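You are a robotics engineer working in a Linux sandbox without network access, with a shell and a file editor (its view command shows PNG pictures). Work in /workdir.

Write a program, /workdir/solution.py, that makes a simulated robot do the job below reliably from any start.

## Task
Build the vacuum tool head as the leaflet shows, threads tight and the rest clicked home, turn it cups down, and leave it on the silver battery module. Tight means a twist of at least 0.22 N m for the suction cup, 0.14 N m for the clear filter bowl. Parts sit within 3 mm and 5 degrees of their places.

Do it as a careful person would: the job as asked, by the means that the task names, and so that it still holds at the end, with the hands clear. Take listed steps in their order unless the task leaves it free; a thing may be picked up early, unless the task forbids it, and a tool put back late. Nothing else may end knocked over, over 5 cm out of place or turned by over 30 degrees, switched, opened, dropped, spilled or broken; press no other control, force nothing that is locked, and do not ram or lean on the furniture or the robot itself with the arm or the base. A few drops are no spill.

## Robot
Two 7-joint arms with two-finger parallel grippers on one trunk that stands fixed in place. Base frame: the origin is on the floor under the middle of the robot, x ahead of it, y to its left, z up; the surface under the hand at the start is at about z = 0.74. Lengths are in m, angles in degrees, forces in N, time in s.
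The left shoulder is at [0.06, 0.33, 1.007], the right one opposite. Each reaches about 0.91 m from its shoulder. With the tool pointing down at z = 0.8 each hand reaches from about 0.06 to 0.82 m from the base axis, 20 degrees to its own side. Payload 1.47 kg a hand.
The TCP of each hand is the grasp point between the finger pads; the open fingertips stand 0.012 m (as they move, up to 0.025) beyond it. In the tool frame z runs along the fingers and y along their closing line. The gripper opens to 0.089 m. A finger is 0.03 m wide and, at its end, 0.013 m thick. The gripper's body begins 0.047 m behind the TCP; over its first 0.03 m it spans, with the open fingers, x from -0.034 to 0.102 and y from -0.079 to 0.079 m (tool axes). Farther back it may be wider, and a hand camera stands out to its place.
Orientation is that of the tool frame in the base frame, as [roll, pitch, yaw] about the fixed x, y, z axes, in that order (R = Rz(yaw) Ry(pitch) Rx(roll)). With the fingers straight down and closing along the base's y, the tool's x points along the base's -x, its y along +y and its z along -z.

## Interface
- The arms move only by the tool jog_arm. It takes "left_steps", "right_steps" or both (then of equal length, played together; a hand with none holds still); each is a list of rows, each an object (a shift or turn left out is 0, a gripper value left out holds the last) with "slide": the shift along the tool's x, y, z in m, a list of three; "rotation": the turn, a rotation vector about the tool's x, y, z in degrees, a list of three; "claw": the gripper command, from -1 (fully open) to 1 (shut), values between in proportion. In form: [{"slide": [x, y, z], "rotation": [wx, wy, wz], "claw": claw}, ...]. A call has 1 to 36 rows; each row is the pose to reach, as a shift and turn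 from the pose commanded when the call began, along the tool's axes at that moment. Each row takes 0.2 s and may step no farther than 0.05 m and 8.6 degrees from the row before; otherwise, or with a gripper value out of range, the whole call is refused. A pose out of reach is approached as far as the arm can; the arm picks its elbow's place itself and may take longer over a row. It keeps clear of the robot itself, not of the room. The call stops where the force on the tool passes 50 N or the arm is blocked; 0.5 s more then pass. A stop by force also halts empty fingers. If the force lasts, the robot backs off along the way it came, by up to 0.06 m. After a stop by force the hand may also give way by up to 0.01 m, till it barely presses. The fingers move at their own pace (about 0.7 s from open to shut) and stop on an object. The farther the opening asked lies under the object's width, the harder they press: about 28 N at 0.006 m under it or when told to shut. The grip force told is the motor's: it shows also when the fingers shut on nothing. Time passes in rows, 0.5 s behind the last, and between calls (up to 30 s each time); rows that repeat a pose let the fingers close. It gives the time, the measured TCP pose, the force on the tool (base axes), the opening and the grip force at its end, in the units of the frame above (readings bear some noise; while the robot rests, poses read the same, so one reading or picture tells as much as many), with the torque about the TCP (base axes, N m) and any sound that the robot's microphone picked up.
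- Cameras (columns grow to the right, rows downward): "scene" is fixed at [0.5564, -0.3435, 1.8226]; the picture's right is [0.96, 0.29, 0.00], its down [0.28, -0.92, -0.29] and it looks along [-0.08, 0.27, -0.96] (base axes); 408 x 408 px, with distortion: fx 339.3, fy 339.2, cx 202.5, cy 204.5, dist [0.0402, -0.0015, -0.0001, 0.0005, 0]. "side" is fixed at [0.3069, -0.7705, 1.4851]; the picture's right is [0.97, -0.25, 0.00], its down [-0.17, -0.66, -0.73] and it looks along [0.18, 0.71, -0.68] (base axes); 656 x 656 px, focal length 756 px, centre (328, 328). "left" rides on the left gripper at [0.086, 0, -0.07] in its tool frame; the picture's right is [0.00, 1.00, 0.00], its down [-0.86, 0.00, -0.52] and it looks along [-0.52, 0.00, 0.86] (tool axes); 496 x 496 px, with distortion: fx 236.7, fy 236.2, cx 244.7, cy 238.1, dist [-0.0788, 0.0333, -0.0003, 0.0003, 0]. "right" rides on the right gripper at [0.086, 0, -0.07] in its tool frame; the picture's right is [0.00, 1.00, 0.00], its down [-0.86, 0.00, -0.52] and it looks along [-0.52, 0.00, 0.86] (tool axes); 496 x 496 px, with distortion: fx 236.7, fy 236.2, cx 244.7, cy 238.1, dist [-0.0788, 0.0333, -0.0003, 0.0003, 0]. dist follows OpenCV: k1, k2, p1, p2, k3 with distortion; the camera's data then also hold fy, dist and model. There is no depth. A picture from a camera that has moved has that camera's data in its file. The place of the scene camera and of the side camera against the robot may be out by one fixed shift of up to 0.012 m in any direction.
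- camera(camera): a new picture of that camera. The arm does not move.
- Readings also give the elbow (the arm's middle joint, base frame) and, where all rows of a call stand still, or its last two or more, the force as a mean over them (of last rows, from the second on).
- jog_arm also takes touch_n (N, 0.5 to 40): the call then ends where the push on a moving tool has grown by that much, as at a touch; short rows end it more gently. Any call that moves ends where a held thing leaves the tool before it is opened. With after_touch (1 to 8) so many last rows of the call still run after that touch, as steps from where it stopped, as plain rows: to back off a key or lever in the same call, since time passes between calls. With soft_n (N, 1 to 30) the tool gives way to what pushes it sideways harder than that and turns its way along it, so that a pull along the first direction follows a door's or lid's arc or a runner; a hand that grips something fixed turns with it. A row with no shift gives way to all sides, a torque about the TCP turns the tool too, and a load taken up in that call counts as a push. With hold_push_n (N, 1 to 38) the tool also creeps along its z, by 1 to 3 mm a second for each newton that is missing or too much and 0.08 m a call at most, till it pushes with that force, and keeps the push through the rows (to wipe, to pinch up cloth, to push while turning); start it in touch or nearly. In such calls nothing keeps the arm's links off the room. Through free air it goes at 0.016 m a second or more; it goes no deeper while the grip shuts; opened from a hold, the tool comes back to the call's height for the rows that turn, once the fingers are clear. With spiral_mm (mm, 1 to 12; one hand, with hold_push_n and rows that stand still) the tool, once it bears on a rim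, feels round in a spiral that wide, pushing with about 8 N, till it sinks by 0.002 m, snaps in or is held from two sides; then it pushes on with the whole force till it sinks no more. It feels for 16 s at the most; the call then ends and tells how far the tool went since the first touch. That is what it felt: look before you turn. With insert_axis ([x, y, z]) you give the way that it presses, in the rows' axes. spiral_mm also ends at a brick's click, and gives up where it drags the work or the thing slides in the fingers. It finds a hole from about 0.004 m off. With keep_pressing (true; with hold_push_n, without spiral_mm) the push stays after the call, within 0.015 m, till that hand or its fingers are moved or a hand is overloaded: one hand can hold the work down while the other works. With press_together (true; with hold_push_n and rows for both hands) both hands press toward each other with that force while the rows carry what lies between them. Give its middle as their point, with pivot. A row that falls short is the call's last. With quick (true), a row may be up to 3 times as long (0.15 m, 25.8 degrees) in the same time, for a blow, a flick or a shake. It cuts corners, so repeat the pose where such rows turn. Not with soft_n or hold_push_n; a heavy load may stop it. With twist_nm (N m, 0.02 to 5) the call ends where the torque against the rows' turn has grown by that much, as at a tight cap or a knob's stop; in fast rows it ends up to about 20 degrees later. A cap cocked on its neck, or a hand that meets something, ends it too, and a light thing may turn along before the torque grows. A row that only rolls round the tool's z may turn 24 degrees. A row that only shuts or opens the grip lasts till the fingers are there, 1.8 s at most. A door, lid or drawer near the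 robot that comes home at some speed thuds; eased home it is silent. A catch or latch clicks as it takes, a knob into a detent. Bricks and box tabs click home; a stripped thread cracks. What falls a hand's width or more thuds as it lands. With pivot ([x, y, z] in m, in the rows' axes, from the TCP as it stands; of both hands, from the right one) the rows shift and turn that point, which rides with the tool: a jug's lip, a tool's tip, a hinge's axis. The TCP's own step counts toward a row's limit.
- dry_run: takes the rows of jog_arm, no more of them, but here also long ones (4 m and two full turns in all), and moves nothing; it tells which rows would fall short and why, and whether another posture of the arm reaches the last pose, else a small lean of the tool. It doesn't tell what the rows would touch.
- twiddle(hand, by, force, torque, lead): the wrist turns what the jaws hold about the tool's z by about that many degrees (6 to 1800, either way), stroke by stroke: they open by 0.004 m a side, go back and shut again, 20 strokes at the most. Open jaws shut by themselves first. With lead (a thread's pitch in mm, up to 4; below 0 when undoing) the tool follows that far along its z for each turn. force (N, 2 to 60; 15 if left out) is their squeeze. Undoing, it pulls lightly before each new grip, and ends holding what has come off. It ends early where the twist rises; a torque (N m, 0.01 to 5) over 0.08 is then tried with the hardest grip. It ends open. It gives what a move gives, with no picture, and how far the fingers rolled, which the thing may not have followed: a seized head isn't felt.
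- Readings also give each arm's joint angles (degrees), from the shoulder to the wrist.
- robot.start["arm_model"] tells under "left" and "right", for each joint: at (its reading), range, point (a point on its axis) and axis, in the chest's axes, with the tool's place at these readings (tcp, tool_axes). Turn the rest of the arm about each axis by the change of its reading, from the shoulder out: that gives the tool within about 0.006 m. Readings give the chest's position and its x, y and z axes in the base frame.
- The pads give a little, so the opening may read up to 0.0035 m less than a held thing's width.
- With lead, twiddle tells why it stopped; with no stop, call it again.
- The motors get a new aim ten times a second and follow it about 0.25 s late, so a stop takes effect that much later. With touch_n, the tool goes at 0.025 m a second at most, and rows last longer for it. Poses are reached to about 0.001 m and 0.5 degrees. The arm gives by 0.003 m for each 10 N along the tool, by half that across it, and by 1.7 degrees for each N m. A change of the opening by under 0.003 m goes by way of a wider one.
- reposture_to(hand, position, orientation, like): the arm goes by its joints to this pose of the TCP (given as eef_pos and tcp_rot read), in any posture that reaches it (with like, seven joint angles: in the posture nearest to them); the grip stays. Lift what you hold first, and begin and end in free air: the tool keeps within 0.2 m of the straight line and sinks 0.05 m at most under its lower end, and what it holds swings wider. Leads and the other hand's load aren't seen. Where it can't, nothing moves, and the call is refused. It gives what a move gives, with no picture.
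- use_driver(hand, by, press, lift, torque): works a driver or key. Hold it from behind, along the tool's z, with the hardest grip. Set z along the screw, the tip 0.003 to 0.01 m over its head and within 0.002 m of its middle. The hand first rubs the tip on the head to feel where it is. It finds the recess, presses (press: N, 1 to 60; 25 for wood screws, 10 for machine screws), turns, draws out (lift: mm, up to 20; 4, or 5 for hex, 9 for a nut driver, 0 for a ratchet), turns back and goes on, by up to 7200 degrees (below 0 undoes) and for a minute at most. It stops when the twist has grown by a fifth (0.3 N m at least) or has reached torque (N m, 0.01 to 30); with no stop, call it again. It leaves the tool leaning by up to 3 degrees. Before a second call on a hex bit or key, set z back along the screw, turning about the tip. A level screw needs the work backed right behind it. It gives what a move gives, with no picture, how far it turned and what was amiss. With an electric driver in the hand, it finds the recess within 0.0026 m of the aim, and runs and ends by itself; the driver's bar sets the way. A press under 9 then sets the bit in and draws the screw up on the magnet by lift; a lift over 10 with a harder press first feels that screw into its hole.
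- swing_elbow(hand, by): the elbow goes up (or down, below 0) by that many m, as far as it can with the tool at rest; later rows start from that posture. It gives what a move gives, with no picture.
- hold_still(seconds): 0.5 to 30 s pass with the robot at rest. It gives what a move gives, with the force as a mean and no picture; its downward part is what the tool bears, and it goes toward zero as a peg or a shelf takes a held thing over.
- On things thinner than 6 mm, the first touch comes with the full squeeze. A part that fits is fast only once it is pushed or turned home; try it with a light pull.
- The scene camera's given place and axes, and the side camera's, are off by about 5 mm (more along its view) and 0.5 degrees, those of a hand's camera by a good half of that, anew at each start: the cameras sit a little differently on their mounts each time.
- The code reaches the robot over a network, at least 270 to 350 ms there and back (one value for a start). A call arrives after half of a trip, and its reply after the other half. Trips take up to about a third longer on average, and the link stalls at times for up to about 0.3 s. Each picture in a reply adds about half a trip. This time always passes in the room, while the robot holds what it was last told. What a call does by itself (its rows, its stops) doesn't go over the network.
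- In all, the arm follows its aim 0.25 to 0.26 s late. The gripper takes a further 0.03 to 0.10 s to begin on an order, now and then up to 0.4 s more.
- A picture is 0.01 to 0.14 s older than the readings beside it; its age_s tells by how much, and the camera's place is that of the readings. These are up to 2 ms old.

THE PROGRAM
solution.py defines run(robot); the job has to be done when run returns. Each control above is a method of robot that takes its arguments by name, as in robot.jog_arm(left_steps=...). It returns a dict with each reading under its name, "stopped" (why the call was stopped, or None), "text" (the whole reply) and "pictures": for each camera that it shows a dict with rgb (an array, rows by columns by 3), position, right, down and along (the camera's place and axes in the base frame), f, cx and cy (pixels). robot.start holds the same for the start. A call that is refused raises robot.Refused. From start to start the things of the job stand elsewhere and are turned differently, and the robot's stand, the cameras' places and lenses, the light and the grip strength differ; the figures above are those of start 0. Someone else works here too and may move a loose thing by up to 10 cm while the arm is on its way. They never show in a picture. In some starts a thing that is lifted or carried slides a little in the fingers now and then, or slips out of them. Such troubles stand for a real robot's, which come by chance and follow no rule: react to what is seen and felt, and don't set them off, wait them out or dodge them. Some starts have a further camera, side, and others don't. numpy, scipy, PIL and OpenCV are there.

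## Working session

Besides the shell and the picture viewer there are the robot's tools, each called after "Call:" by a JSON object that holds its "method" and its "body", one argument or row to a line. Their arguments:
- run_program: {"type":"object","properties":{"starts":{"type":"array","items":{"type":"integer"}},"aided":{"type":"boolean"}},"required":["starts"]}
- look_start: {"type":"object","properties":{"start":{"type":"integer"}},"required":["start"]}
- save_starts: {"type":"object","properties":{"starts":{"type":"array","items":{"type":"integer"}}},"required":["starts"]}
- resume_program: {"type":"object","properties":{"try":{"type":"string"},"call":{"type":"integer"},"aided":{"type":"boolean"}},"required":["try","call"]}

Start 0 reads:
clock: 0.0
left_eef_pos: [0.3629, 0.147, 1.1268]
left_tcp_rot: [180.0, 0.0, -180.0]
left_wrist_force: [-0.2, -0.5, 0.1]
left_wrist_torque: [-0.02, -0.02, -0.01]
left_opening: 0.0889
left_grip_force: 0.0
left_joint angles: [69.7, -26.9, -28.1, 112.6, -12.3, 91.5, -136.1]
left_elbow: [0.0504, 0.4226, 1.2924]
right_eef_pos: [0.3663, -0.1388, 1.1535]
right_tcp_rot: [-180.0, 0.0, -180.0]
right_wrist_force: [1.1, 0.1, 0.0]
right_wrist_torque: [-0.01, -0.01, 0.05]
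right_opening: 0.0887
right_grip_force: 0.0
right_joint angles: [57.9, -21.7, -19.4, 106.2, -7.1, 94.4, -140.7]
right_elbow: [0.0419, -0.3905, 1.2953]
chest position: [-0.0001, -0.0001, 1.007]
chest axes: [[1.0, -0.0002, 0.0], [0.0002, 1.0, 0.0], [0.0, 0.0, 1.0]]
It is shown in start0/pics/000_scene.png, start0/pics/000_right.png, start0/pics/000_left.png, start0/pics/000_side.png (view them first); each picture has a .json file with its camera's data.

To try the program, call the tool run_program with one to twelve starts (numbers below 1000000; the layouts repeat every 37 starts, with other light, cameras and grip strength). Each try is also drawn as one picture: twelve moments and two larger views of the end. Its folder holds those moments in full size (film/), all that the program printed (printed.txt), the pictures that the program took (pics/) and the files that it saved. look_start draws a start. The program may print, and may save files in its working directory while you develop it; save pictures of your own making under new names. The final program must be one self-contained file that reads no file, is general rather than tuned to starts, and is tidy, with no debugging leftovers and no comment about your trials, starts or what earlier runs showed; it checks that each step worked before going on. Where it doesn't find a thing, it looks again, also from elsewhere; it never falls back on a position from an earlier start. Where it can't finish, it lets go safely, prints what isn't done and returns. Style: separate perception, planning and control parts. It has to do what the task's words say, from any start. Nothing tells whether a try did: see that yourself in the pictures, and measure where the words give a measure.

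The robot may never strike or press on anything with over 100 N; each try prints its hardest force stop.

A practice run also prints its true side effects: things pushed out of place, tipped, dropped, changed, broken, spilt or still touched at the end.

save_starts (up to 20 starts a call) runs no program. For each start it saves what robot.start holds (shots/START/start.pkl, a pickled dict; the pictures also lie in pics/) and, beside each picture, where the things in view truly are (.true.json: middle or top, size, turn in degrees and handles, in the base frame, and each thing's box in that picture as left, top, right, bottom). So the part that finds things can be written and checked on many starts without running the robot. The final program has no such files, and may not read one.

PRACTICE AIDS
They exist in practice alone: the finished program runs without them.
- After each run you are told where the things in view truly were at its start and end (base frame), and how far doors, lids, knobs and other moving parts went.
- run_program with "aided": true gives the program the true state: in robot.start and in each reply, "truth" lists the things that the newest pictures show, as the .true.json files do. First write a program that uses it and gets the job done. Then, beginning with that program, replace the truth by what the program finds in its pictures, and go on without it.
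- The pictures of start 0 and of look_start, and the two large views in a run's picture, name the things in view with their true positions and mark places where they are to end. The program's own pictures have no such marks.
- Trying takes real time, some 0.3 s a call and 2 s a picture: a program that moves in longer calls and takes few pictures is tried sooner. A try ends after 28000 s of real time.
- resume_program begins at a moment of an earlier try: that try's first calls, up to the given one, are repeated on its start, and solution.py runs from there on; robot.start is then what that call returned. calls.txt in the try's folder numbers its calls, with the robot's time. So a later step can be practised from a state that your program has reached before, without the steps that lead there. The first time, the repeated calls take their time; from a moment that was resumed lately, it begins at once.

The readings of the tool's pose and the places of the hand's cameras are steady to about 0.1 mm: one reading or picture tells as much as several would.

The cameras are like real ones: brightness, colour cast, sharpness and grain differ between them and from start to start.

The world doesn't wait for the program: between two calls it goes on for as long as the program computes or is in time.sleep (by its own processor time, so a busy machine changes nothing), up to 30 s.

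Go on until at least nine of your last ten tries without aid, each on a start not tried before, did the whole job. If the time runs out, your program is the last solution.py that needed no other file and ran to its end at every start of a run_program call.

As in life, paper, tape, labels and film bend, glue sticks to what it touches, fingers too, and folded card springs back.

```bash
cd /workdir; ls -laR . | head -50; cat start0/pics/*.json; nproc; free -g; python3 -c "import cv2, scipy, numpy; print(cv2.__version__, scipy.__version__, numpy.__version__)"; python3 --version
```

```text
.:
total 16
drwxr-xr-x  4 agent agent 4096 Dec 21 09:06 .
drwxr-xr-x 22 root  root  4096 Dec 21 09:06 ..
drwxr-xr-x  2 agent agent 4096 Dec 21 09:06 pics
drwxr-xr-x  3 agent agent 4096 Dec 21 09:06 start0

./pics:
total 8
drwxr-xr-x 2 agent agent 4096 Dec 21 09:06 .
drwxr-xr-x 4 agent agent 4096 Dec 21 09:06 ..

./start0:
total 12
drwxr-xr-x 3 agent agent 4096 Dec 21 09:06 .
drwxr-xr-x 4 agent agent 4096 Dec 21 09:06 ..
drwxr-xr-x 2 agent agent 4096 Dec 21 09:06 pics

./start0/pics:
total 1412
drwxr-xr-x 2 agent agent   4096 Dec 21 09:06 .
drwxr-xr-x 3 agent agent   4096 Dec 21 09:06 ..
-rw-r--r-- 1 agent agent    274 Jan  1  1970 000_left.json
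-rw-r--r-- 1 agent agent 295030 Jan  1  1970 000_left.png
-rw-r--r-- 1 agent agent    273 Jan  1  1970 000_right.json
-rw-r--r-- 1 agent agent 301050 Jan  1  1970 000_right.png
-rw-r--r-- 1 agent agent    277 Jan  1  1970 000_scene.json
-rw-r--r-- 1 agent agent 240210 Jan  1  1970 000_scene.png
-rw-r--r-- 1 agent agent    197 Jan  1  1970 000_side.json
-rw-r--r-- 1 agent agent 577189 Jan  1  1970 000_side.png
{"position": [0.2759, 0.1473, 1.1967], "right": [0.0001, 1.0, 0.0013], "down": [0.8563, -0.0007, 0.5165], "along": [0.5165, 0.0011, -0.8563], "f": 236.7, "cx": 244.7, "cy": 238.1, "fy": 236.2, "dist": [-0.0788, 0.0333, -0.0003, 0.0003, 0], "model": "radial", "age_s": 0.036}{"position": [0.2795, -0.1396, 1.2226], "right": [0.0007, 1.0, 0.001], "down": [0.8564, -0.001, 0.5163], "along": [0.5163, 0.0006, -0.8564], "f": 236.7, "cx": 244.7, "cy": 238.1, "fy": 236.2, "dist": [-0.0788, 0.0333, -0.0003, 0.0003, 0], "model": "radial", "age_s": 0.016}{"position": [0.5564, -0.3435, 1.8226], "right": [0.9561, 0.2931, 0.0], "down": [0.2809, -0.9163, -0.2854], "along": [-0.0836, 0.2728, -0.9584], "f": 339.3, "cx": 202.5, "cy": 204.5, "fy": 339.2, "dist": [0.0402, -0.0015, -0.0001, 0.0005, 0], "model": "radial", "age_s": 0.111}{"position": [0.3069, -0.7705, 1.4851], "right": [0.9694, -0.2455, 0.0], "down": [-0.1669, -0.6591, -0.7333], "along": [0.18, 0.7108, -0.6799], "f": 756.3, "cx": 328.0, "cy": 328.0, "age_s": 0.092}2
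               total        used        free      shared  buff/cache   available
Mem:               3           0           3           0           0           3
Swap:              0           0           0
4.12.0 1.16.1 2.3.5
Python 3.13.15
```

View /workdir/start0/pics/000_scene.png

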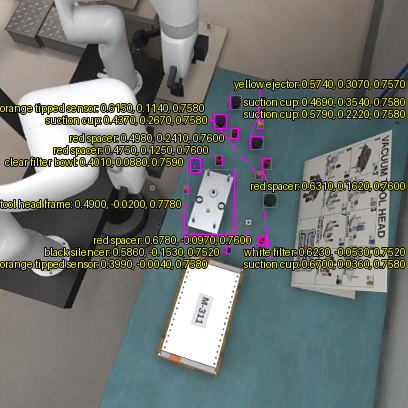

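View /workdir/start0/pics/000_side.png

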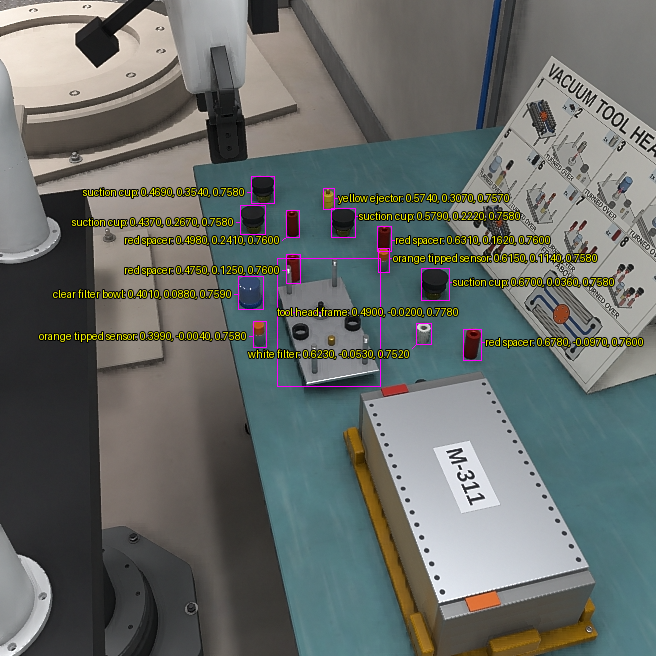

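View /workdir/start0/pics/000_left.png

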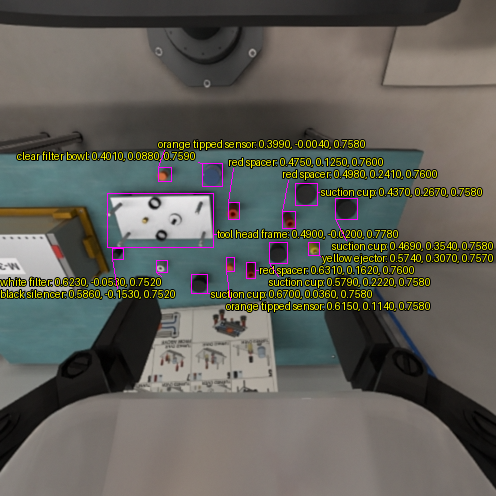

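View /workdir/start0/pics/000_right.png

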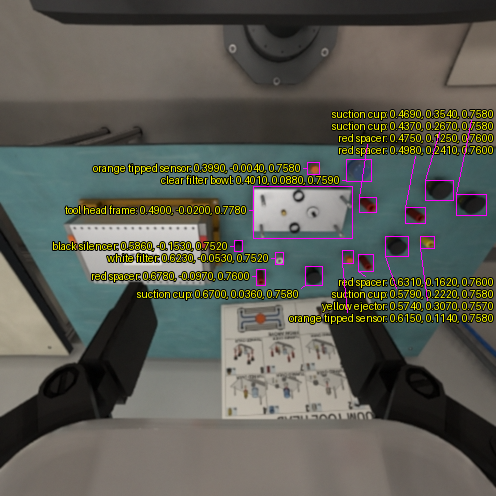

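Call:
{"method": "save_starts", "body": {
  "starts": [0,1,2,3,4,5,6,7,8,9,10,11,12,13,14,15,16,17,18,19]
}}

```text
shots/0: start.pkl, pics/000_scene.true.json, pics/000_right.true.json, pics/000_left.true.json, pics/000_side.true.json
shots/1: start.pkl, pics/000_scene.true.json, pics/000_right.true.json, pics/000_left.true.json, pics/000_side.true.json
shots/2: start.pkl, pics/000_scene.true.json, pics/000_right.true.json, pics/000_left.true.json, pics/000_side.true.json
shots/3: start.pkl, pics/000_scene.true.json, pics/000_right.true.json, pics/000_left.true.json, pics/000_side.true.json
shots/4: start.pkl, pics/000_scene.true.json, pics/000_right.true.json, pics/000_left.true.json, pics/000_side.true.json
shots/5: start.pkl, pics/000_scene.true.json, pics/000_right.true.json, pics/000_left.true.json, pics/000_side.true.json
shots/6: start.pkl, pics/000_scene.true.json, pics/000_right.true.json, pics/000_left.true.json, pics/000_side.true.json
shots/7: start.pkl, pics/000_scene.true.json, pics/000_right.true.json, pics/000_left.true.json, pics/000_side.true.json
shots/8: start.pkl, pics/000_scene.true.json, pics/000_right.true.json, pics/000_left.true.json, pics/000_side.true.json
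shots/9: start.pkl, pics/000_scene.true.json, pics/000_right.true.json, pics/000_left.true.json, pics/000_side.true.json
shots/10: start.pkl, pics/000_scene.true.json, pics/000_right.true.json, pics/000_left.true.json, pics/000_side.true.json
shots/11: start.pkl, pics/000_scene.true.json, pics/000_right.true.json, pics/000_left.true.json, pics/000_side.true.json
shots/12: start.pkl, pics/000_scene.true.json, pics/000_right.true.json, pics/000_left.true.json, pics/000_side.true.json
shots/13: start.pkl, pics/000_scene.true.json, pics/000_right.true.json, pics/000_left.true.json, pics/000_side.true.json
shots/14: start.pkl, pics/000_scene.true.json, pics/000_right.true.json, pics/000_left.true.json, pics/000_side.true.json
shots/15: start.pkl, pics/000_scene.true.json, pics/000_right.true.json, pics/000_left.true.json, pics/000_side.true.json
shots/16: start.pkl, pics/000_scene.true.json, pics/000_right.true.json, pics/000_left.true.json, pics/000_side.true.json
shots/17: start.pkl, pics/000_scene.true.json, pics/000_right.true.json, pics/000_left.true.json, pics/000_side.true.json
shots/18: start.pkl, pics/000_scene.true.json, pics/000_right.true.json, pics/000_left.true.json, pics/000_side.true.json
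shots/19: start.pkl, pics/000_scene.true.json, pics/000_right.true.json, pics/000_left.true.json, pics/000_side.true.json
```

Call:
{"method": "save_starts", "body": {
  "starts": [20,21,22,23,24,25,26,27,28,29,30,31,32,33,34,35,36]
}}

```text
shots/20: start.pkl, pics/000_scene.true.json, pics/000_right.true.json, pics/000_left.true.json, pics/000_side.true.json
shots/21: start.pkl, pics/000_scene.true.json, pics/000_right.true.json, pics/000_left.true.json, pics/000_side.true.json
shots/22: start.pkl, pics/000_scene.true.json, pics/000_right.true.json, pics/000_left.true.json, pics/000_side.true.json
shots/23: start.pkl, pics/000_scene.true.json, pics/000_right.true.json, pics/000_left.true.json, pics/000_side.true.json
shots/24: start.pkl, pics/000_scene.true.json, pics/000_right.true.json, pics/000_left.true.json, pics/000_side.true.json
shots/25: start.pkl, pics/000_scene.true.json, pics/000_right.true.json, pics/000_left.true.json, pics/000_side.true.json
shots/26: start.pkl, pics/000_scene.true.json, pics/000_right.true.json, pics/000_left.true.json, pics/000_side.true.json
shots/27: start.pkl, pics/000_scene.true.json, pics/000_right.true.json, pics/000_left.true.json, pics/000_side.true.json
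shots/28: start.pkl, pics/000_scene.true.json, pics/000_right.true.json, pics/000_left.true.json, pics/000_side.true.json
shots/29: start.pkl, pics/000_scene.true.json, pics/000_right.true.json, pics/000_left.true.json, pics/000_side.true.json
shots/30: start.pkl, pics/000_scene.true.json, pics/000_right.true.json, pics/000_left.true.json, pics/000_side.true.json
shots/31: start.pkl, pics/000_scene.true.json, pics/000_right.true.json, pics/000_left.true.json, pics/000_side.true.json
shots/32: start.pkl, pics/000_scene.true.json, pics/000_right.true.json, pics/000_left.true.json, pics/000_side.true.json
shots/33: start.pkl, pics/000_scene.true.json, pics/000_right.true.json, pics/000_left.true.json, pics/000_side.true.json
shots/34: start.pkl, pics/000_scene.true.json, pics/000_right.true.json, pics/000_left.true.json, pics/000_side.true.json
shots/35: start.pkl, pics/000_scene.true.json, pics/000_right.true.json, pics/000_left.true.json, pics/000_side.true.json
shots/36: start.pkl, pics/000_scene.true.json, pics/000_right.true.json, pics/000_left.true.json, pics/000_side.true.json
```

```bash
cd /workdir; ls shots/0 shots/0/pics; cat shots/0/pics/000_scene.true.json; echo; python3 -c "
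import pickle
s=pickle.load(open('shots/0/start.pkl','rb'))
for k,v in s.items():
    if k=='pictures':
        for c,p in v.items(): print(c,{a:(b if a!='rgb' else b.shape) for a,b in p.items()})
    else: print(k,repr(v))
"
```

```text
shots/0:
pics
start.pkl

shots/0/pics:
000_left.json
000_left.png
000_left.true.json
000_right.json
000_right.png
000_right.true.json
000_scene.json
000_scene.png
000_scene.true.json
000_side.json
000_side.png
000_side.true.json
{"time_s": 0.0, "things": [{"name": "silver battery module", "top": [0.56, -0.35, 0.837], "size": [0.25, 0.15], "yaw": -90.0}, {"name": "tool head frame", "centre": [0.49, -0.02, 0.778], "size": [0.2, 0.098, 0.076], "yaw": -90.0, "tilt": 0, "foot_top_z": [0.74, 0.816], "box": [187, 169, 234, 234]}, {"name": "red spacer", "centre": [0.631, 0.162, 0.76], "size": [0.02, 0.019, 0.04], "yaw": -143.0, "tilt": 0, "foot_top_z": [0.74, 0.78], "box": [262, 158, 271, 169]}, {"name": "red spacer", "centre": [0.498, 0.241, 0.76], "size": [0.02, 0.019, 0.04], "yaw": -104.0, "tilt": 0, "foot_top_z": [0.74, 0.78], "box": [231, 128, 238, 138]}, {"name": "red spacer", "centre": [0.475, 0.125, 0.76], "size": [0.02, 0.019, 0.04], "yaw": 179.0, "tilt": 0, "foot_top_z": [0.74, 0.78], "box": [215, 155, 222, 165]}, {"name": "red spacer", "centre": [0.678, -0.097, 0.76], "size": [0.02, 0.019, 0.04], "yaw": -131.0, "tilt": 0, "foot_top_z": [0.74, 0.78], "box": [258, 236, 266, 244]}, {"name": "white filter", "centre": [0.623, -0.053, 0.752], "size": [0.018, 0.017, 0.024], "yaw": 139.0, "tilt": 0, "foot_top_z": [0.74, 0.764], "box": [245, 219, 251, 227]}, {"name": "suction cup", "centre": [0.437, 0.267, 0.758], "size": [0.04, 0.04, 0.036], "yaw": -175.0, "tilt": 0, "foot_top_z": [0.74, 0.776], "box": [214, 114, 226, 128]}, {"name": "suction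 cup", "centre": [0.579, 0.222, 0.758], "size": [0.04, 0.04, 0.036], "yaw": -112.0, "tilt": 0, "foot_top_z": [0.74, 0.776], "box": [250, 136, 263, 149]}, {"name": "suction cup", "centre": [0.67, 0.036, 0.758], "size": [0.04, 0.04, 0.036], "yaw": -37.0, "tilt": 0, "foot_top_z": [0.74, 0.776], "box": [263, 193, 277, 207]}, {"name": "suction cup", "centre": [0.469, 0.354, 0.758], "size": [0.04, 0.04, 0.036], "yaw": -162.0, "tilt": 0, "foot_top_z": [0.74, 0.776], "box": [230, 95, 241, 109]}, {"name": "clear filter bowl", "centre": [0.401, 0.088, 0.759], "size": [0.033, 0.031, 0.038], "yaw": -24.0, "tilt": 0, "foot_top_z": [0.74, 0.778], "box": [190, 158, 200, 172]}, {"name": "yellow ejector", "centre": [0.574, 0.307, 0.757], "size": [0.019, 0.018, 0.035], "yaw": -49.0, "tilt": 0, "foot_top_z": [0.74, 0.775], "box": [257, 120, 263, 128]}, {"name": "black silencer", "centre": [0.586, -0.153, 0.752], "size": [0.018, 0.017, 0.024], "yaw": -110.0, "tilt": 0, "foot_top_z": [0.74, 0.764], "box": [226, 246, 231, 253]}, {"name": "orange tipped sensor", "centre": [0.615, 0.114, 0.758], "size": [0.016, 0.016, 0.036], "yaw": -66.0, "tilt": 0, "foot_top_z": [0.74, 0.776], "box": [255, 171, 262, 179]}, {"name": "orange tipped sensor", "centre": [0.399, -0.004, 0.758], "size": [0.016, 0.016, 0.036], "yaw": 128.0, "tilt": 0, "foot_top_z": [0.74, 0.776], "box": [183, 185, 188, 193]}]}
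stopped None
text 'clock: 0.0\nleft_eef_pos: [0.3629, 0.147, 1.1268]\nleft_tcp_rot: [180.0, 0.0, -180.0]\nleft_wrist_force: [-0.2, -0.5, 0.1]\nleft_wrist_torque: [-0.02, -0.02, -0.01]\nleft_opening: 0.0889\nleft_grip_force: 0.0\nleft_joint angles: [69.7, -26.9, -28.1, 112.6, -12.3, 91.5, -136.1]\nleft_elbow: [0.0504, 0.4226, 1.2924]\nright_eef_pos: [0.3663, -0.1388, 1.1535]\nright_tcp_rot: [-180.0, 0.0, -180.0]\nright_wrist_force: [1.1, 0.1, 0.0]\nright_wrist_torque: [-0.01, -0.01, 0.05]\nright_opening: 0.0887\nright_grip_force: 0.0\nright_joint angles: [57.9, -21.7, -19.4, 106.2, -7.1, 94.4, -140.7]\nright_elbow: [0.0419, -0.3905, 1.2953]\nchest position: [-0.0001, -0.0001, 1.007]\nchest axes: [[1.0, -0.0002, 0.0], [0.0002, 1.0, 0.0], [0.0, 0.0, 1.0]]'
clock 0.0
left_eef_pos [0.3629, 0.147, 1.1268]
left_tcp_rot [180.0, 0.0, -180.0]
left_wrist_force [-0.2, -0.5, 0.1]
left_wrist_torque [-0.02, -0.02, -0.01]
left_opening 0.0889
left_grip_force 0.0
left_joint angles [69.7, -26.9, -28.1, 112.6, -12.3, 91.5, -136.1]
left_elbow [0.0504, 0.4226, 1.2924]
right_eef_pos [0.3663, -0.1388, 1.1535]
right_tcp_rot [-180.0, 0.0, -180.0]
right_wrist_force [1.1, 0.1, 0.0]
right_wrist_torque [-0.01, -0.01, 0.05]
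right_opening 0.0887
right_grip_force 0.0
right_joint angles [57.9, -21.7, -19.4, 106.2, -7.1, 94.4, -140.7]
right_elbow [0.0419, -0.3905, 1.2953]
chest position [-0.0001, -0.0001, 1.007]
chest axes [[1.0, -0.0002, 0.0], [0.0002, 1.0, 0.0], [0.0, 0.0, 1.0]]
scene {'position': array([ 0.5564, -0.3435,  1.8226]), 'right': array([0.9561, 0.2931, 0.    ]), 'down': array([ 0.2809, -0.9163, -0.2854]), 'along': array([-0.0836,  0.2728, -0.9584]), 'f': 339.3, 'cx': 202.5, 'cy': 204.5, 'fy': 339.2, 'dist': array([ 0.0402, -0.0015, -0.0001,  0.0005,  0.    ]), 'model': 'radial', 'age_s': 0.111, 'rgb': (408, 408, 3)}
right {'position': array([ 0.2795, -0.1396,  1.2226]), 'right': array([7.e-04, 1.e+00, 1.e-03]), 'down': array([ 0.8564, -0.001 ,  0.5163]), 'along': array([ 5.163e-01,  6.000e-04, -8.564e-01]), 'f': 236.7, 'cx': 244.7, 'cy': 238.1, 'fy': 236.2, 'dist': array([-0.0788,  0.0333, -0.0003,  0.0003,  0.    ]), 'model': 'radial', 'age_s': 0.016, 'rgb': (496, 496, 3)}
left {'position': array([0.2759, 0.1473, 1.1967]), 'right': array([1.0e-04, 1.0e+00, 1.3e-03]), 'down': array([ 8.563e-01, -7.000e-04,  5.165e-01]), 'along': array([ 0.5165,  0.0011, -0.8563]), 'f': 236.7, 'cx': 244.7, 'cy': 238.1, 'fy': 236.2, 'dist': array([-0.0788,  0.0333, -0.0003,  0.0003,  0.    ]), 'model': 'radial', 'age_s': 0.036, 'rgb': (496, 496, 3)}
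side {'position': array([ 0.3069, -0.7705,  1.4851]), 'right': array([ 0.9694, -0.2455,  0.    ]), 'down': array([-0.1669, -0.6591, -0.7333]), 'along': array([ 0.18  ,  0.7108, -0.6799]), 'f': 756.3, 'cx': 328.0, 'cy': 328.0, 'age_s': 0.092, 'rgb': (656, 656, 3)}
arm_model {'left': {'at': [69.66, -26.88, -28.06, 112.6, -12.29, 91.46, -136.09], 'range': [[-175.0, 175.0], [-116.0, 118.0], [-175.0, 175.0], [-3.0, 181.0], [-175.0, 175.0], [-95.0, 178.0], [-175.0, 175.0]], 'point': [[0.06, 0.33, 0.0], [0.06, 0.33, 0.0], [0.014, 0.4542, 0.2613], [0.0515, 0.424, 0.2823], [0.3082, 0.1998, 0.3667], [0.3082, 0.1998, 0.3667], [0.3629, 0.1471, 0.2697]], 'axis': [[0.0, 0.0, -1.0], [0.9377, 0.3475, 0.0], [0.1571, -0.4239, -0.892], [0.6816, 0.7002, -0.2127], [-0.7202, 0.6933, -0.0255], [0.6935, 0.7204, 0.0001], [0.0, 0.0, 1.0]], 'slides': [False, False, False, False, False, False, False], 'tcp': [0.363, 0.1471, 0.1199], 'tool_axes': [[-1.0, 0.0001, 0.0], [0.0001, 1.0, 0.0], [0.0, 0.0, -1.0]]}, 'right': {'at': [57.9, -21.72, -19.35, 106.21, -7.07, 94.37, -140.69], 'range': [[-175.0, 175.0], [-116.0, 118.0], [-175.0, 175.0], [-3.0, 181.0], [-175.0, 175.0], [-95.0, 178.0], [-175.0, 175.0]], 'point': [[0.06, -0.33, 0.0], [0.06, -0.33, 0.0], [0.0024, -0.4219, 0.2722], [0.0416, -0.3921, 0.2905], [0.3074, -0.1869, 0.3933], [0.3074, -0.1869, 0.3933], [0.3662, -0.1388, 0.2963]], 'axis': [[0.0, 0.0, 1.0], [-0.8472, 0.5313, 0.0], [-0.1967, -0.3136, 0.929], [-0.6357, 0.7621, 0.1227], [0.7717, 0.6315, 0.0761], [-0.6333, 0.7739, -0.0001], [0.0, -0.0001, -1.0]], 'slides': [False, False, False, False, False, False, False], 'tcp': [0.3662, -0.1388, 0.1465], 'tool_axes': [[-1.0, 0.0002, 0.0], [0.0002, 1.0, -0.0001], [0.0, -0.0001, -1.0]]}}
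```

```bash
cd /workdir; mkdir -p v; cat > dev_util.py <<'E'
import pickle, json, numpy as np, cv2
def load(n): return pickle.load(open(f'/workdir/shots/{n}/start.pkl','rb'))
def truth(n,c='scene'): return json.load(open(f'/workdir/shots/{n}/pics/000_{c}.true.json'))['things']
def save(path,rgb): cv2.imwrite(path,cv2.cvtColor(rgb,cv2.COLOR_RGB2BGR))
def grid(ims,cols):
    h=max(i.shape[0] for i in ims); w=max(i.shape[1] for i in ims)
    rows=(len(ims)+cols-1)//cols
    G=np.zeros((rows*h,cols*w,3),np.uint8)
    for k,i in enumerate(ims):
        r,c=divmod(k,cols); G[r*h:r*h+i.shape[0],c*w:c*w+i.shape[1]]=i
    return G
E
python3 -c "
from dev_util import *
for n in range(37):
    s=load(n); T=truth(n)
    names={}
    for t in T: names[t['name']]=names.get(t['name'],0)+1
    f=[t for t in T if t['name']=='tool head frame'][0]; m=[t for t in T if 'module' in t['name']]
    P=np.array([t['centre'] for t in T if 'centre' in t and t['name']!='tool head frame'])
    D=np.linalg.norm(P[:,None,:2]-P[None,:,:2],axis=2)+np.eye(len(P))
    print(n,list(s['pictures']),len(T),f['centre'],f['yaw'],f['size'],[(x['top'],x['yaw'],x['size']) for x in m],P.min(0)[:2],P.max(0)[:2],D.min().round(3))
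    print('   ',names if n==0 or names!=n0 else 'same', s['left_eef_pos'], s['right_eef_pos'], s['chest position'])
    if n==0:n0=names
save('v/sides.png',grid([load(n)['pictures']['side']['rgb'] for n in range(6)],3))
"
```

```text
0 ['scene', 'right', 'left', 'side'] 16 [0.49, -0.02, 0.778] -90.0 [0.2, 0.098, 0.076] [([0.56, -0.35, 0.837], -90.0, [0.25, 0.15])] [ 0.399 -0.153] [0.678 0.354] 0.051
    {'silver battery module': 1, 'tool head frame': 1, 'red spacer': 4, 'white filter': 1, 'suction cup': 4, 'clear filter bowl': 1, 'yellow ejector': 1, 'black silencer': 1, 'orange tipped sensor': 2} [0.3629, 0.147, 1.1268] [0.3663, -0.1388, 1.1535] [-0.0001, -0.0001, 1.007]
1 ['scene', 'right', 'left', 'side'] 16 [0.473, -0.018, 0.778] -93.0 [0.2, 0.098, 0.076] [([0.56, -0.3, 0.837], -90.0, [0.25, 0.15])] [ 0.449 -0.066] [0.826 0.422] 0.05
    same [0.3866, 0.2543, 1.1112] [0.3624, -0.1485, 1.1505] [-0.0, 0.0002, 1.007]
2 ['scene', 'right', 'left', 'side'] 16 [0.387, 0.023, 0.778] -92.0 [0.2, 0.098, 0.076] [([0.51, -0.25, 0.837], -90.0, [0.25, 0.15])] [ 0.388 -0.065] [0.707 0.445] 0.047
    same [0.3638, 0.2861, 1.1229] [0.3744, -0.1147, 1.1652] [0.0001, -0.0003, 1.007]
3 ['scene', 'right', 'left', 'side'] 16 [0.528, 0.001, 0.778] -97.0 [0.2, 0.098, 0.076] [([0.61, -0.3, 0.837], -90.0, [0.25, 0.15])] [ 0.431 -0.109] [0.765 0.358] 0.05
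    same [0.4065, 0.2211, 1.0991] [0.377, -0.1059, 1.166] [-0.0001, 0.0002, 1.007]
4 ['scene', 'right', 'left', 'side'] 16 [0.404, 0.043, 0.778] -84.0 [0.2, 0.098, 0.076] [([0.51, -0.25, 0.837], -90.0, [0.25, 0.15])] [0.373 0.011] [0.713 0.397] 0.049
    same [0.4044, 0.2253, 1.0971] [0.3751, -0.1121, 1.1749] [0.0, 0.0, 1.007]
5 ['scene', 'right', 'left', 'side'] 16 [0.478, -0.042, 0.778] -90.0 [0.2, 0.098, 0.076] [([0.56, -0.35, 0.837], -90.0, [0.25, 0.15])] [ 0.445 -0.144] [0.718 0.322] 0.052
    same [0.355, 0.601, 1.0687] [0.3731, -0.1187, 1.1556] [0.0, 0.0, 1.0071]
6 ['scene', 'right', 'left', 'side'] 16 [0.567, 0.117, 0.778] -139.0 [0.2, 0.098, 0.076] [([0.56, -0.2, 0.837], -90.0, [0.25, 0.15])] [ 0.395 -0.019] [0.78  0.529] 0.041
    same [0.3953, 0.4695, 1.1277] [0.3915, 0.0069, 1.176] [-0.0001, 0.0001, 1.0069]
7 ['scene', 'right', 'left', 'side'] 16 [0.434, 0.048, 0.778] -83.0 [0.2, 0.098, 0.076] [([0.46, -0.3, 0.837], -90.0, [0.25, 0.15])] [ 0.321 -0.119] [0.689 0.417] 0.049
    same [0.3569, 0.1616, 1.1726] [0.356, -0.1629, 1.1601] [-0.0001, -0.0, 1.007]
8 ['scene', 'right', 'left', 'side'] 16 [0.453, 0.155, 0.778] 95.0 [0.2, 0.098, 0.076] [([0.51, -0.2, 0.837], -90.0, [0.25, 0.15])] [ 0.365 -0.007] [0.729 0.442] 0.065
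    same [0.3556, 0.2961, 1.1295] [0.3874, -0.0569, 1.1094] [-0.0001, 0.0002, 1.0071]
9 ['scene', 'right', 'left', 'side'] 16 [0.55, -0.101, 0.778] 71.0 [0.2, 0.098, 0.076] [([0.61, -0.4, 0.837], -90.0, [0.25, 0.15])] [ 0.439 -0.227] [0.828 0.25 ] 0.06
    same [0.3663, 0.1382, 1.1249] [0.3711, -0.1249, 1.1615] [-0.0001, -0.0001, 1.0071]
10 ['scene', 'right', 'left', 'side'] 16 [0.353, -0.09, 0.778] 100.0 [0.2, 0.098, 0.076] [([0.46, -0.35, 0.837], -90.0, [0.25, 0.15])] [ 0.316 -0.255] [0.678 0.333] 0.05
    same [0.414, 0.2071, 1.0698] [0.3625, -0.1485, 1.168] [-0.0001, -0.0001, 1.0069]
11 ['scene', 'right', 'left', 'side'] 16 [0.489, 0.037, 0.778] -93.0 [0.2, 0.098, 0.076] [([0.56, -0.3, 0.837], -90.0, [0.25, 0.15])] [ 0.405 -0.089] [0.715 0.346] 0.051
    same [0.4165, 0.2021, 1.088] [0.3703, -0.1273, 1.1168] [0.0001, 0.0, 1.0071]
12 ['scene', 'right', 'left', 'side'] 16 [0.469, 0.034, 0.778] -88.0 [0.2, 0.098, 0.076] [([0.56, -0.25, 0.837], -90.0, [0.25, 0.15])] [ 0.388 -0.081] [0.788 0.399] 0.052
    same [0.33, 0.2109, 1.1453] [0.3894, -0.0403, 1.0718] [-0.0001, 0.0001, 1.0071]
13 ['scene', 'right', 'left', 'side'] 16 [0.386, -0.004, 0.778] 100.0 [0.2, 0.098, 0.076] [([0.46, -0.3, 0.837], -90.0, [0.25, 0.15])] [ 0.307 -0.04 ] [0.667 0.387] 0.049
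    same [0.4189, 0.1965, 1.089] [0.3822, -0.0845, 1.1007] [-0.0, -0.0001, 1.0069]
14 ['scene', 'right', 'left', 'side'] 16 [0.466, -0.076, 0.778] 102.0 [0.2, 0.098, 0.076] [([0.56, -0.35, 0.837], -90.0, [0.25, 0.15])] [ 0.416 -0.138] [0.75  0.368] 0.038
    same [0.3734, 0.1181, 1.0755] [0.3542, -0.167, 1.1524] [-0.0001, -0.0001, 1.007]
15 ['scene', 'right', 'left', 'side'] 16 [0.404, -0.009, 0.778] 75.0 [0.2, 0.098, 0.076] [([0.51, -0.3, 0.837], -90.0, [0.25, 0.15])] [ 0.348 -0.09 ] [0.748 0.403] 0.046
    same [0.4011, 0.2306, 1.1087] [0.3793, -0.097, 1.0946] [0.0001, 0.0001, 1.007]
16 ['scene', 'right', 'left', 'side'] 16 [0.421, 0.072, 0.778] -88.0 [0.2, 0.098, 0.076] [([0.56, -0.2, 0.837], -90.0, [0.25, 0.15])] [ 0.475 -0.018] [0.75 0.4 ] 0.05
    same [0.3827, 0.2608, 1.1679] [0.3713, -0.1246, 1.1045] [0.0001, -0.0001, 1.0071]
17 ['scene', 'right', 'left', 'side'] 16 [0.52, -0.109, 0.778] -100.0 [0.2, 0.098, 0.076] [([0.61, -0.4, 0.837], -90.0, [0.25, 0.15])] [ 0.444 -0.138] [0.834 0.221] 0.049
    same [0.3734, 0.1176, 1.1323] [0.362, -0.1495, 1.1333] [-0.0001, 0.0001, 1.0069]
18 ['scene', 'right', 'left', 'side'] 16 [0.444, -0.097, 0.778] 80.0 [0.2, 0.098, 0.076] [([0.56, -0.4, 0.837], -90.0, [0.25, 0.15])] [ 0.404 -0.18 ] [0.769 0.227] 0.062
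    same [0.356, 0.163, 1.1351] [0.4099, -0.2152, 1.0676] [0.0, -0.0, 1.0069]
19 ['scene', 'right', 'left', 'side'] 16 [0.49, 0.03, 0.778] -90.0 [0.2, 0.098, 0.076] [([0.56, -0.3, 0.837], -90.0, [0.25, 0.15])] [ 0.398 -0.147] [0.694 0.36 ] 0.039
    same [0.3456, 0.1841, 1.1454] [0.3718, -0.1229, 1.08] [-0.0003, 0.0001, 1.007]
20 ['scene', 'right', 'left', 'side'] 16 [0.599, 0.051, 0.778] -1.0 [0.2, 0.098, 0.076] [([0.61, -0.25, 0.837], -90.0, [0.25, 0.15])] [ 0.467 -0.102] [0.807 0.417] 0.065
    same [0.3282, 0.2139, 1.1425] [0.3821, -0.0871, 1.1237] [0.0001, -0.0, 1.0069]
21 ['scene', 'right', 'left', 'side'] 16 [0.479, 0.051, 0.778] -88.0 [0.2, 0.098, 0.076] [([0.61, -0.3, 0.837], -90.0, [0.25, 0.15])] [ 0.495 -0.128] [0.794 0.36 ] 0.056
    same [0.3637, 0.2861, 1.1419] [0.376, -0.11, 1.1416] [0.0001, -0.0001, 1.0071]
22 ['scene', 'right', 'left', 'side'] 16 [0.421, 0.012, 0.778] 80.0 [0.2, 0.098, 0.076] [([0.51, -0.3, 0.837], -90.0, [0.25, 0.15])] [ 0.346 -0.109] [0.71  0.388] 0.056
    same [0.3221, 0.2227, 1.1617] [0.3686, -0.1321, 1.0987] [-0.0, -0.0, 1.007]
23 ['scene', 'right', 'left', 'side'] 16 [0.526, 0.096, 0.778] 83.0 [0.2, 0.098, 0.076] [([0.56, -0.2, 0.837], -90.0, [0.25, 0.15])] [ 0.412 -0.009] [0.782 0.472] 0.057
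    same [0.3218, 0.3327, 1.1509] [0.3876, -0.0554, 1.0806] [0.0002, 0.0002, 1.007]
24 ['scene', 'right', 'left', 'side'] 16 [0.554, -0.055, 0.778] -86.0 [0.2, 0.098, 0.076] [([0.61, -0.4, 0.837], -90.0, [0.25, 0.15])] [ 0.455 -0.084] [0.778 0.316] 0.062
    same [0.3521, 0.1712, 1.1394] [0.3738, -0.1167, 1.1509] [-0.0, -0.0001, 1.007]
25 ['scene', 'right', 'left', 'side'] 16 [0.449, -0.07, 0.778] 97.0 [0.2, 0.098, 0.076] [([0.56, -0.35, 0.837], -90.0, [0.25, 0.15])] [ 0.447 -0.143] [0.743 0.348] 0.069
    same [0.4082, 0.2185, 1.1132] [0.3735, -0.1176, 1.1132] [-0.0001, -0.0, 1.007]
26 ['scene', 'right', 'left', 'side'] 16 [0.54, -0.02, 0.778] -90.0 [0.2, 0.098, 0.076] [([0.61, -0.35, 0.837], -90.0, [0.25, 0.15])] [ 0.448 -0.161] [0.829 0.32 ] 0.053
    same [0.3558, 0.1633, 1.1439] [0.3604, -0.1536, 1.1202] [-0.0, 0.0001, 1.0071]
27 ['scene', 'right', 'left', 'side'] 16 [0.521, -0.025, 0.778] -90.0 [0.2, 0.098, 0.076] [([0.56, -0.35, 0.837], -90.0, [0.25, 0.15])] [ 0.41  -0.154] [0.76  0.328] 0.056
    same [0.3479, 0.1799, 1.1712] [0.3692, -0.131, 1.1447] [0.0, -0.0002, 1.007]
28 ['scene', 'right', 'left', 'side'] 16 [0.417, 0.05, 0.778] 99.0 [0.2, 0.098, 0.076] [([0.51, -0.25, 0.837], -90.0, [0.25, 0.15])] [ 0.362 -0.044] [0.736 0.452] 0.049
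    same [0.402, 0.2288, 1.0916] [0.3773, -0.1047, 1.1428] [0.0002, 0.0002, 1.0068]
29 ['scene', 'right', 'left', 'side'] 16 [0.466, 0.049, 0.778] 0.0 [0.2, 0.098, 0.076] [([0.56, -0.3, 0.837], -90.0, [0.25, 0.15])] [ 0.422 -0.104] [0.769 0.341] 0.046
    same [0.3592, 0.1559, 1.1539] [0.3636, -0.1454, 1.1136] [-0.0001, 0.0001, 1.007]
30 ['scene', 'right', 'left', 'side'] 16 [0.391, -0.028, 0.778] -91.0 [0.2, 0.098, 0.076] [([0.46, -0.35, 0.837], -90.0, [0.25, 0.15])] [ 0.303 -0.186] [0.632 0.329] 0.045
    same [0.3788, 0.0993, 1.0932] [0.3701, -0.2775, 1.1034] [0.0, 0.0001, 1.007]
31 ['scene', 'right', 'left', 'side'] 16 [0.5, 0.011, 0.778] -95.0 [0.2, 0.098, 0.076] [([0.56, -0.3, 0.837], -90.0, [0.25, 0.15])] [ 0.408 -0.041] [0.776 0.405] 0.048
    same [0.356, 0.1632, 1.1465] [0.3698, -0.1289, 1.1609] [-0.0, -0.0, 1.0068]
32 ['scene', 'right', 'left', 'side'] 16 [0.536, 0.006, 0.778] 2.0 [0.2, 0.098, 0.076] [([0.61, -0.3, 0.837], -90.0, [0.25, 0.15])] [ 0.478 -0.171] [0.832 0.31 ] 0.048
    same [0.3788, 0.266, 1.1315] [0.3722, -0.1214, 1.1212] [-0.0, -0.0001, 1.0071]
33 ['scene', 'right', 'left', 'side'] 16 [0.558, 0.14, 0.778] -98.0 [0.2, 0.098, 0.076] [([0.61, -0.2, 0.837], -90.0, [0.25, 0.15])] [ 0.457 -0.057] [0.836 0.467] 0.051
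    same [0.4274, 0.3829, 1.0944] [0.3183, -0.0375, 1.1387] [0.0, 0.0, 1.007]
34 ['scene', 'right', 'left', 'side'] 16 [0.376, 0.066, 0.778] 0.0 [0.2, 0.098, 0.076] [([0.46, -0.25, 0.837], -90.0, [0.25, 0.15])] [ 0.311 -0.069] [0.674 0.415] 0.049
    same [0.3659, 0.2834, 1.0912] [0.3878, -0.0528, 1.1265] [0.0001, -0.0001, 1.007]
35 ['scene', 'right', 'left', 'side'] 16 [0.432, 0.119, 0.778] 92.0 [0.2, 0.098, 0.076] [([0.51, -0.2, 0.837], -90.0, [0.25, 0.15])] [ 0.388 -0.008] [0.723 0.468] 0.058
    same [0.3765, 0.2689, 1.1423] [0.3883, -0.0497, 1.0687] [0.0002, -0.0001, 1.007]
36 ['scene', 'right', 'left', 'side'] 16 [0.38, 0.084, 0.778] 89.0 [0.2, 0.098, 0.076] [([0.46, -0.25, 0.837], -90.0, [0.25, 0.15])] [ 0.3   -0.058] [0.599 0.417] 0.055
    same [0.3873, 0.3675, 1.1011] [0.458, -0.0665, 1.1651] [-0.0001, -0.0001, 1.0071]
```

View /workdir/v/sides.png

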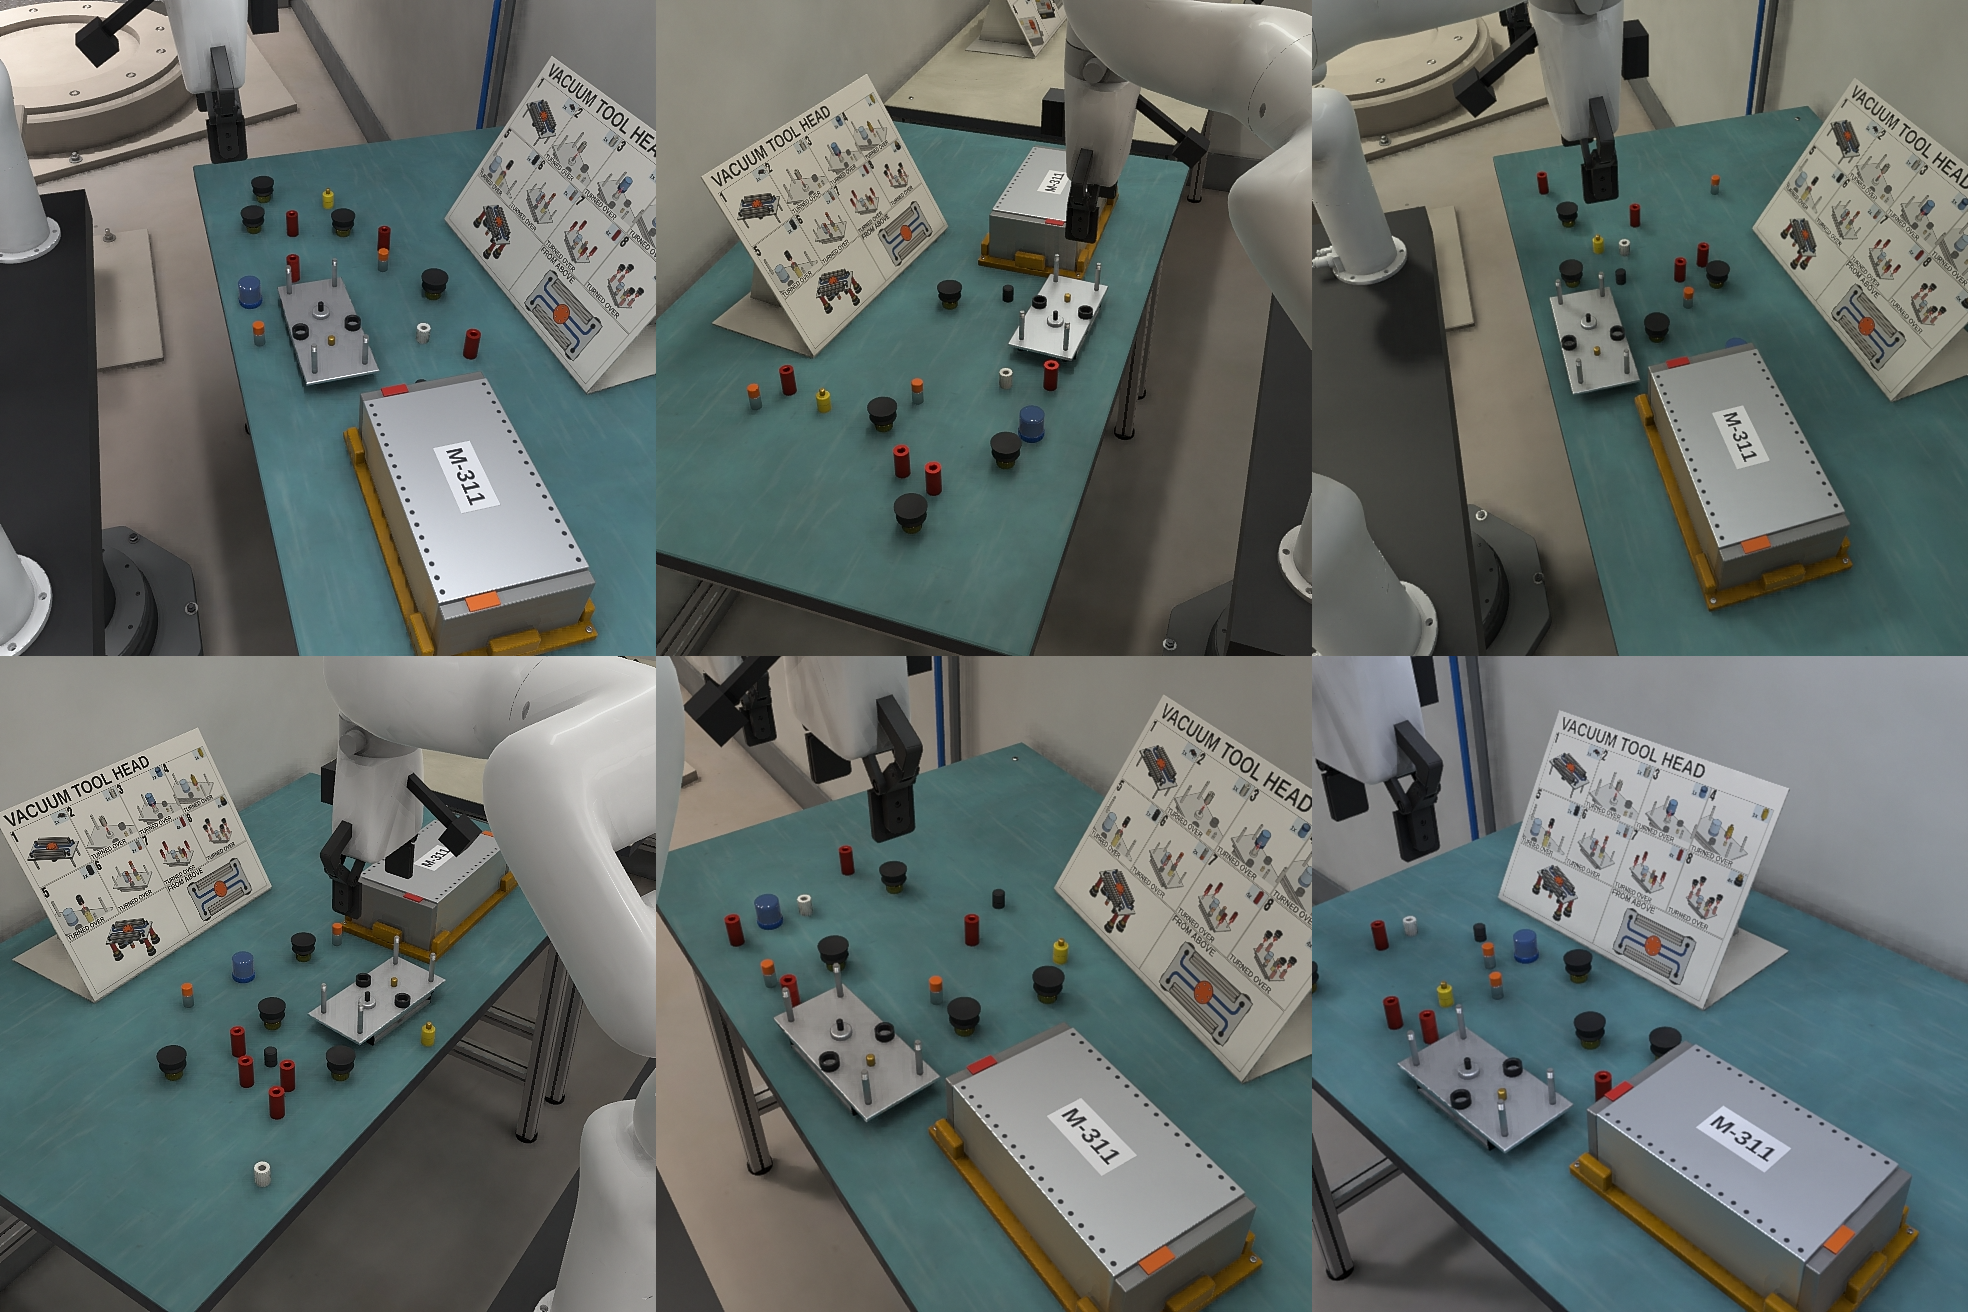

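```bash
cd /workdir; cat >> dev_util.py <<'E'
def Kd(p):
    K=np.array([[p['f'],0,p['cx']],[0,p.get('fy',p['f']),p['cy']],[0,0,1.]]); return K,np.array(p.get('dist',[0]*5),float)
def Rc(p): return np.array([p['right'],p['down'],p['along']],float)
def ray(p,uv):
    K,d=Kd(p); n=cv2.undistortPoints(np.array(uv,float).reshape(-1,1,2),K,d).reshape(-1,2)
    r=np.c_[n,np.ones(len(n))]@Rc(p); return r/np.linalg.norm(r,axis=1,keepdims=True)
def onz(p,uv,z):
    r=ray(p,uv); o=np.array(p['position']); return o+r*((z-o[2])/r[:,2])[:,None]
def proj(p,X):
    K,d=Kd(p); Xc=(np.array(X,float).reshape(-1,3)-p['position'])@Rc(p).T
    return cv2.projectPoints(Xc,np.zeros(3),np.zeros(3),K,d)[0].reshape(-1,2)
def tri(obs):
    A=np.zeros((3,3));b=np.zeros(3)
    for p,uv in obs:
        r=ray(p,uv)[0]; M=np.eye(3)-np.outer(r,r); A+=M; b+=M@np.array(p['position'])
    return np.linalg.solve(A,b)
E
python3 -c "
from dev_util import *
s=load(0); P=s['pictures']
print(onz(P['side'],[[444,220],[586,391]],0.742))
print(tri([(P['side'],[552,57]),(P['scene'],[391,125])]))
save('v/a.png',cv2.resize(P['scene']['rgb'],None,fx=2.5,fy=2.5,interpolation=cv2.INTER_CUBIC))
"
```

```text
[[ 0.76233021  0.22075589  0.742     ]
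 [ 0.80511155 -0.19671794  0.742     ]]
[0.90780872 0.24353226 1.00363639]
```

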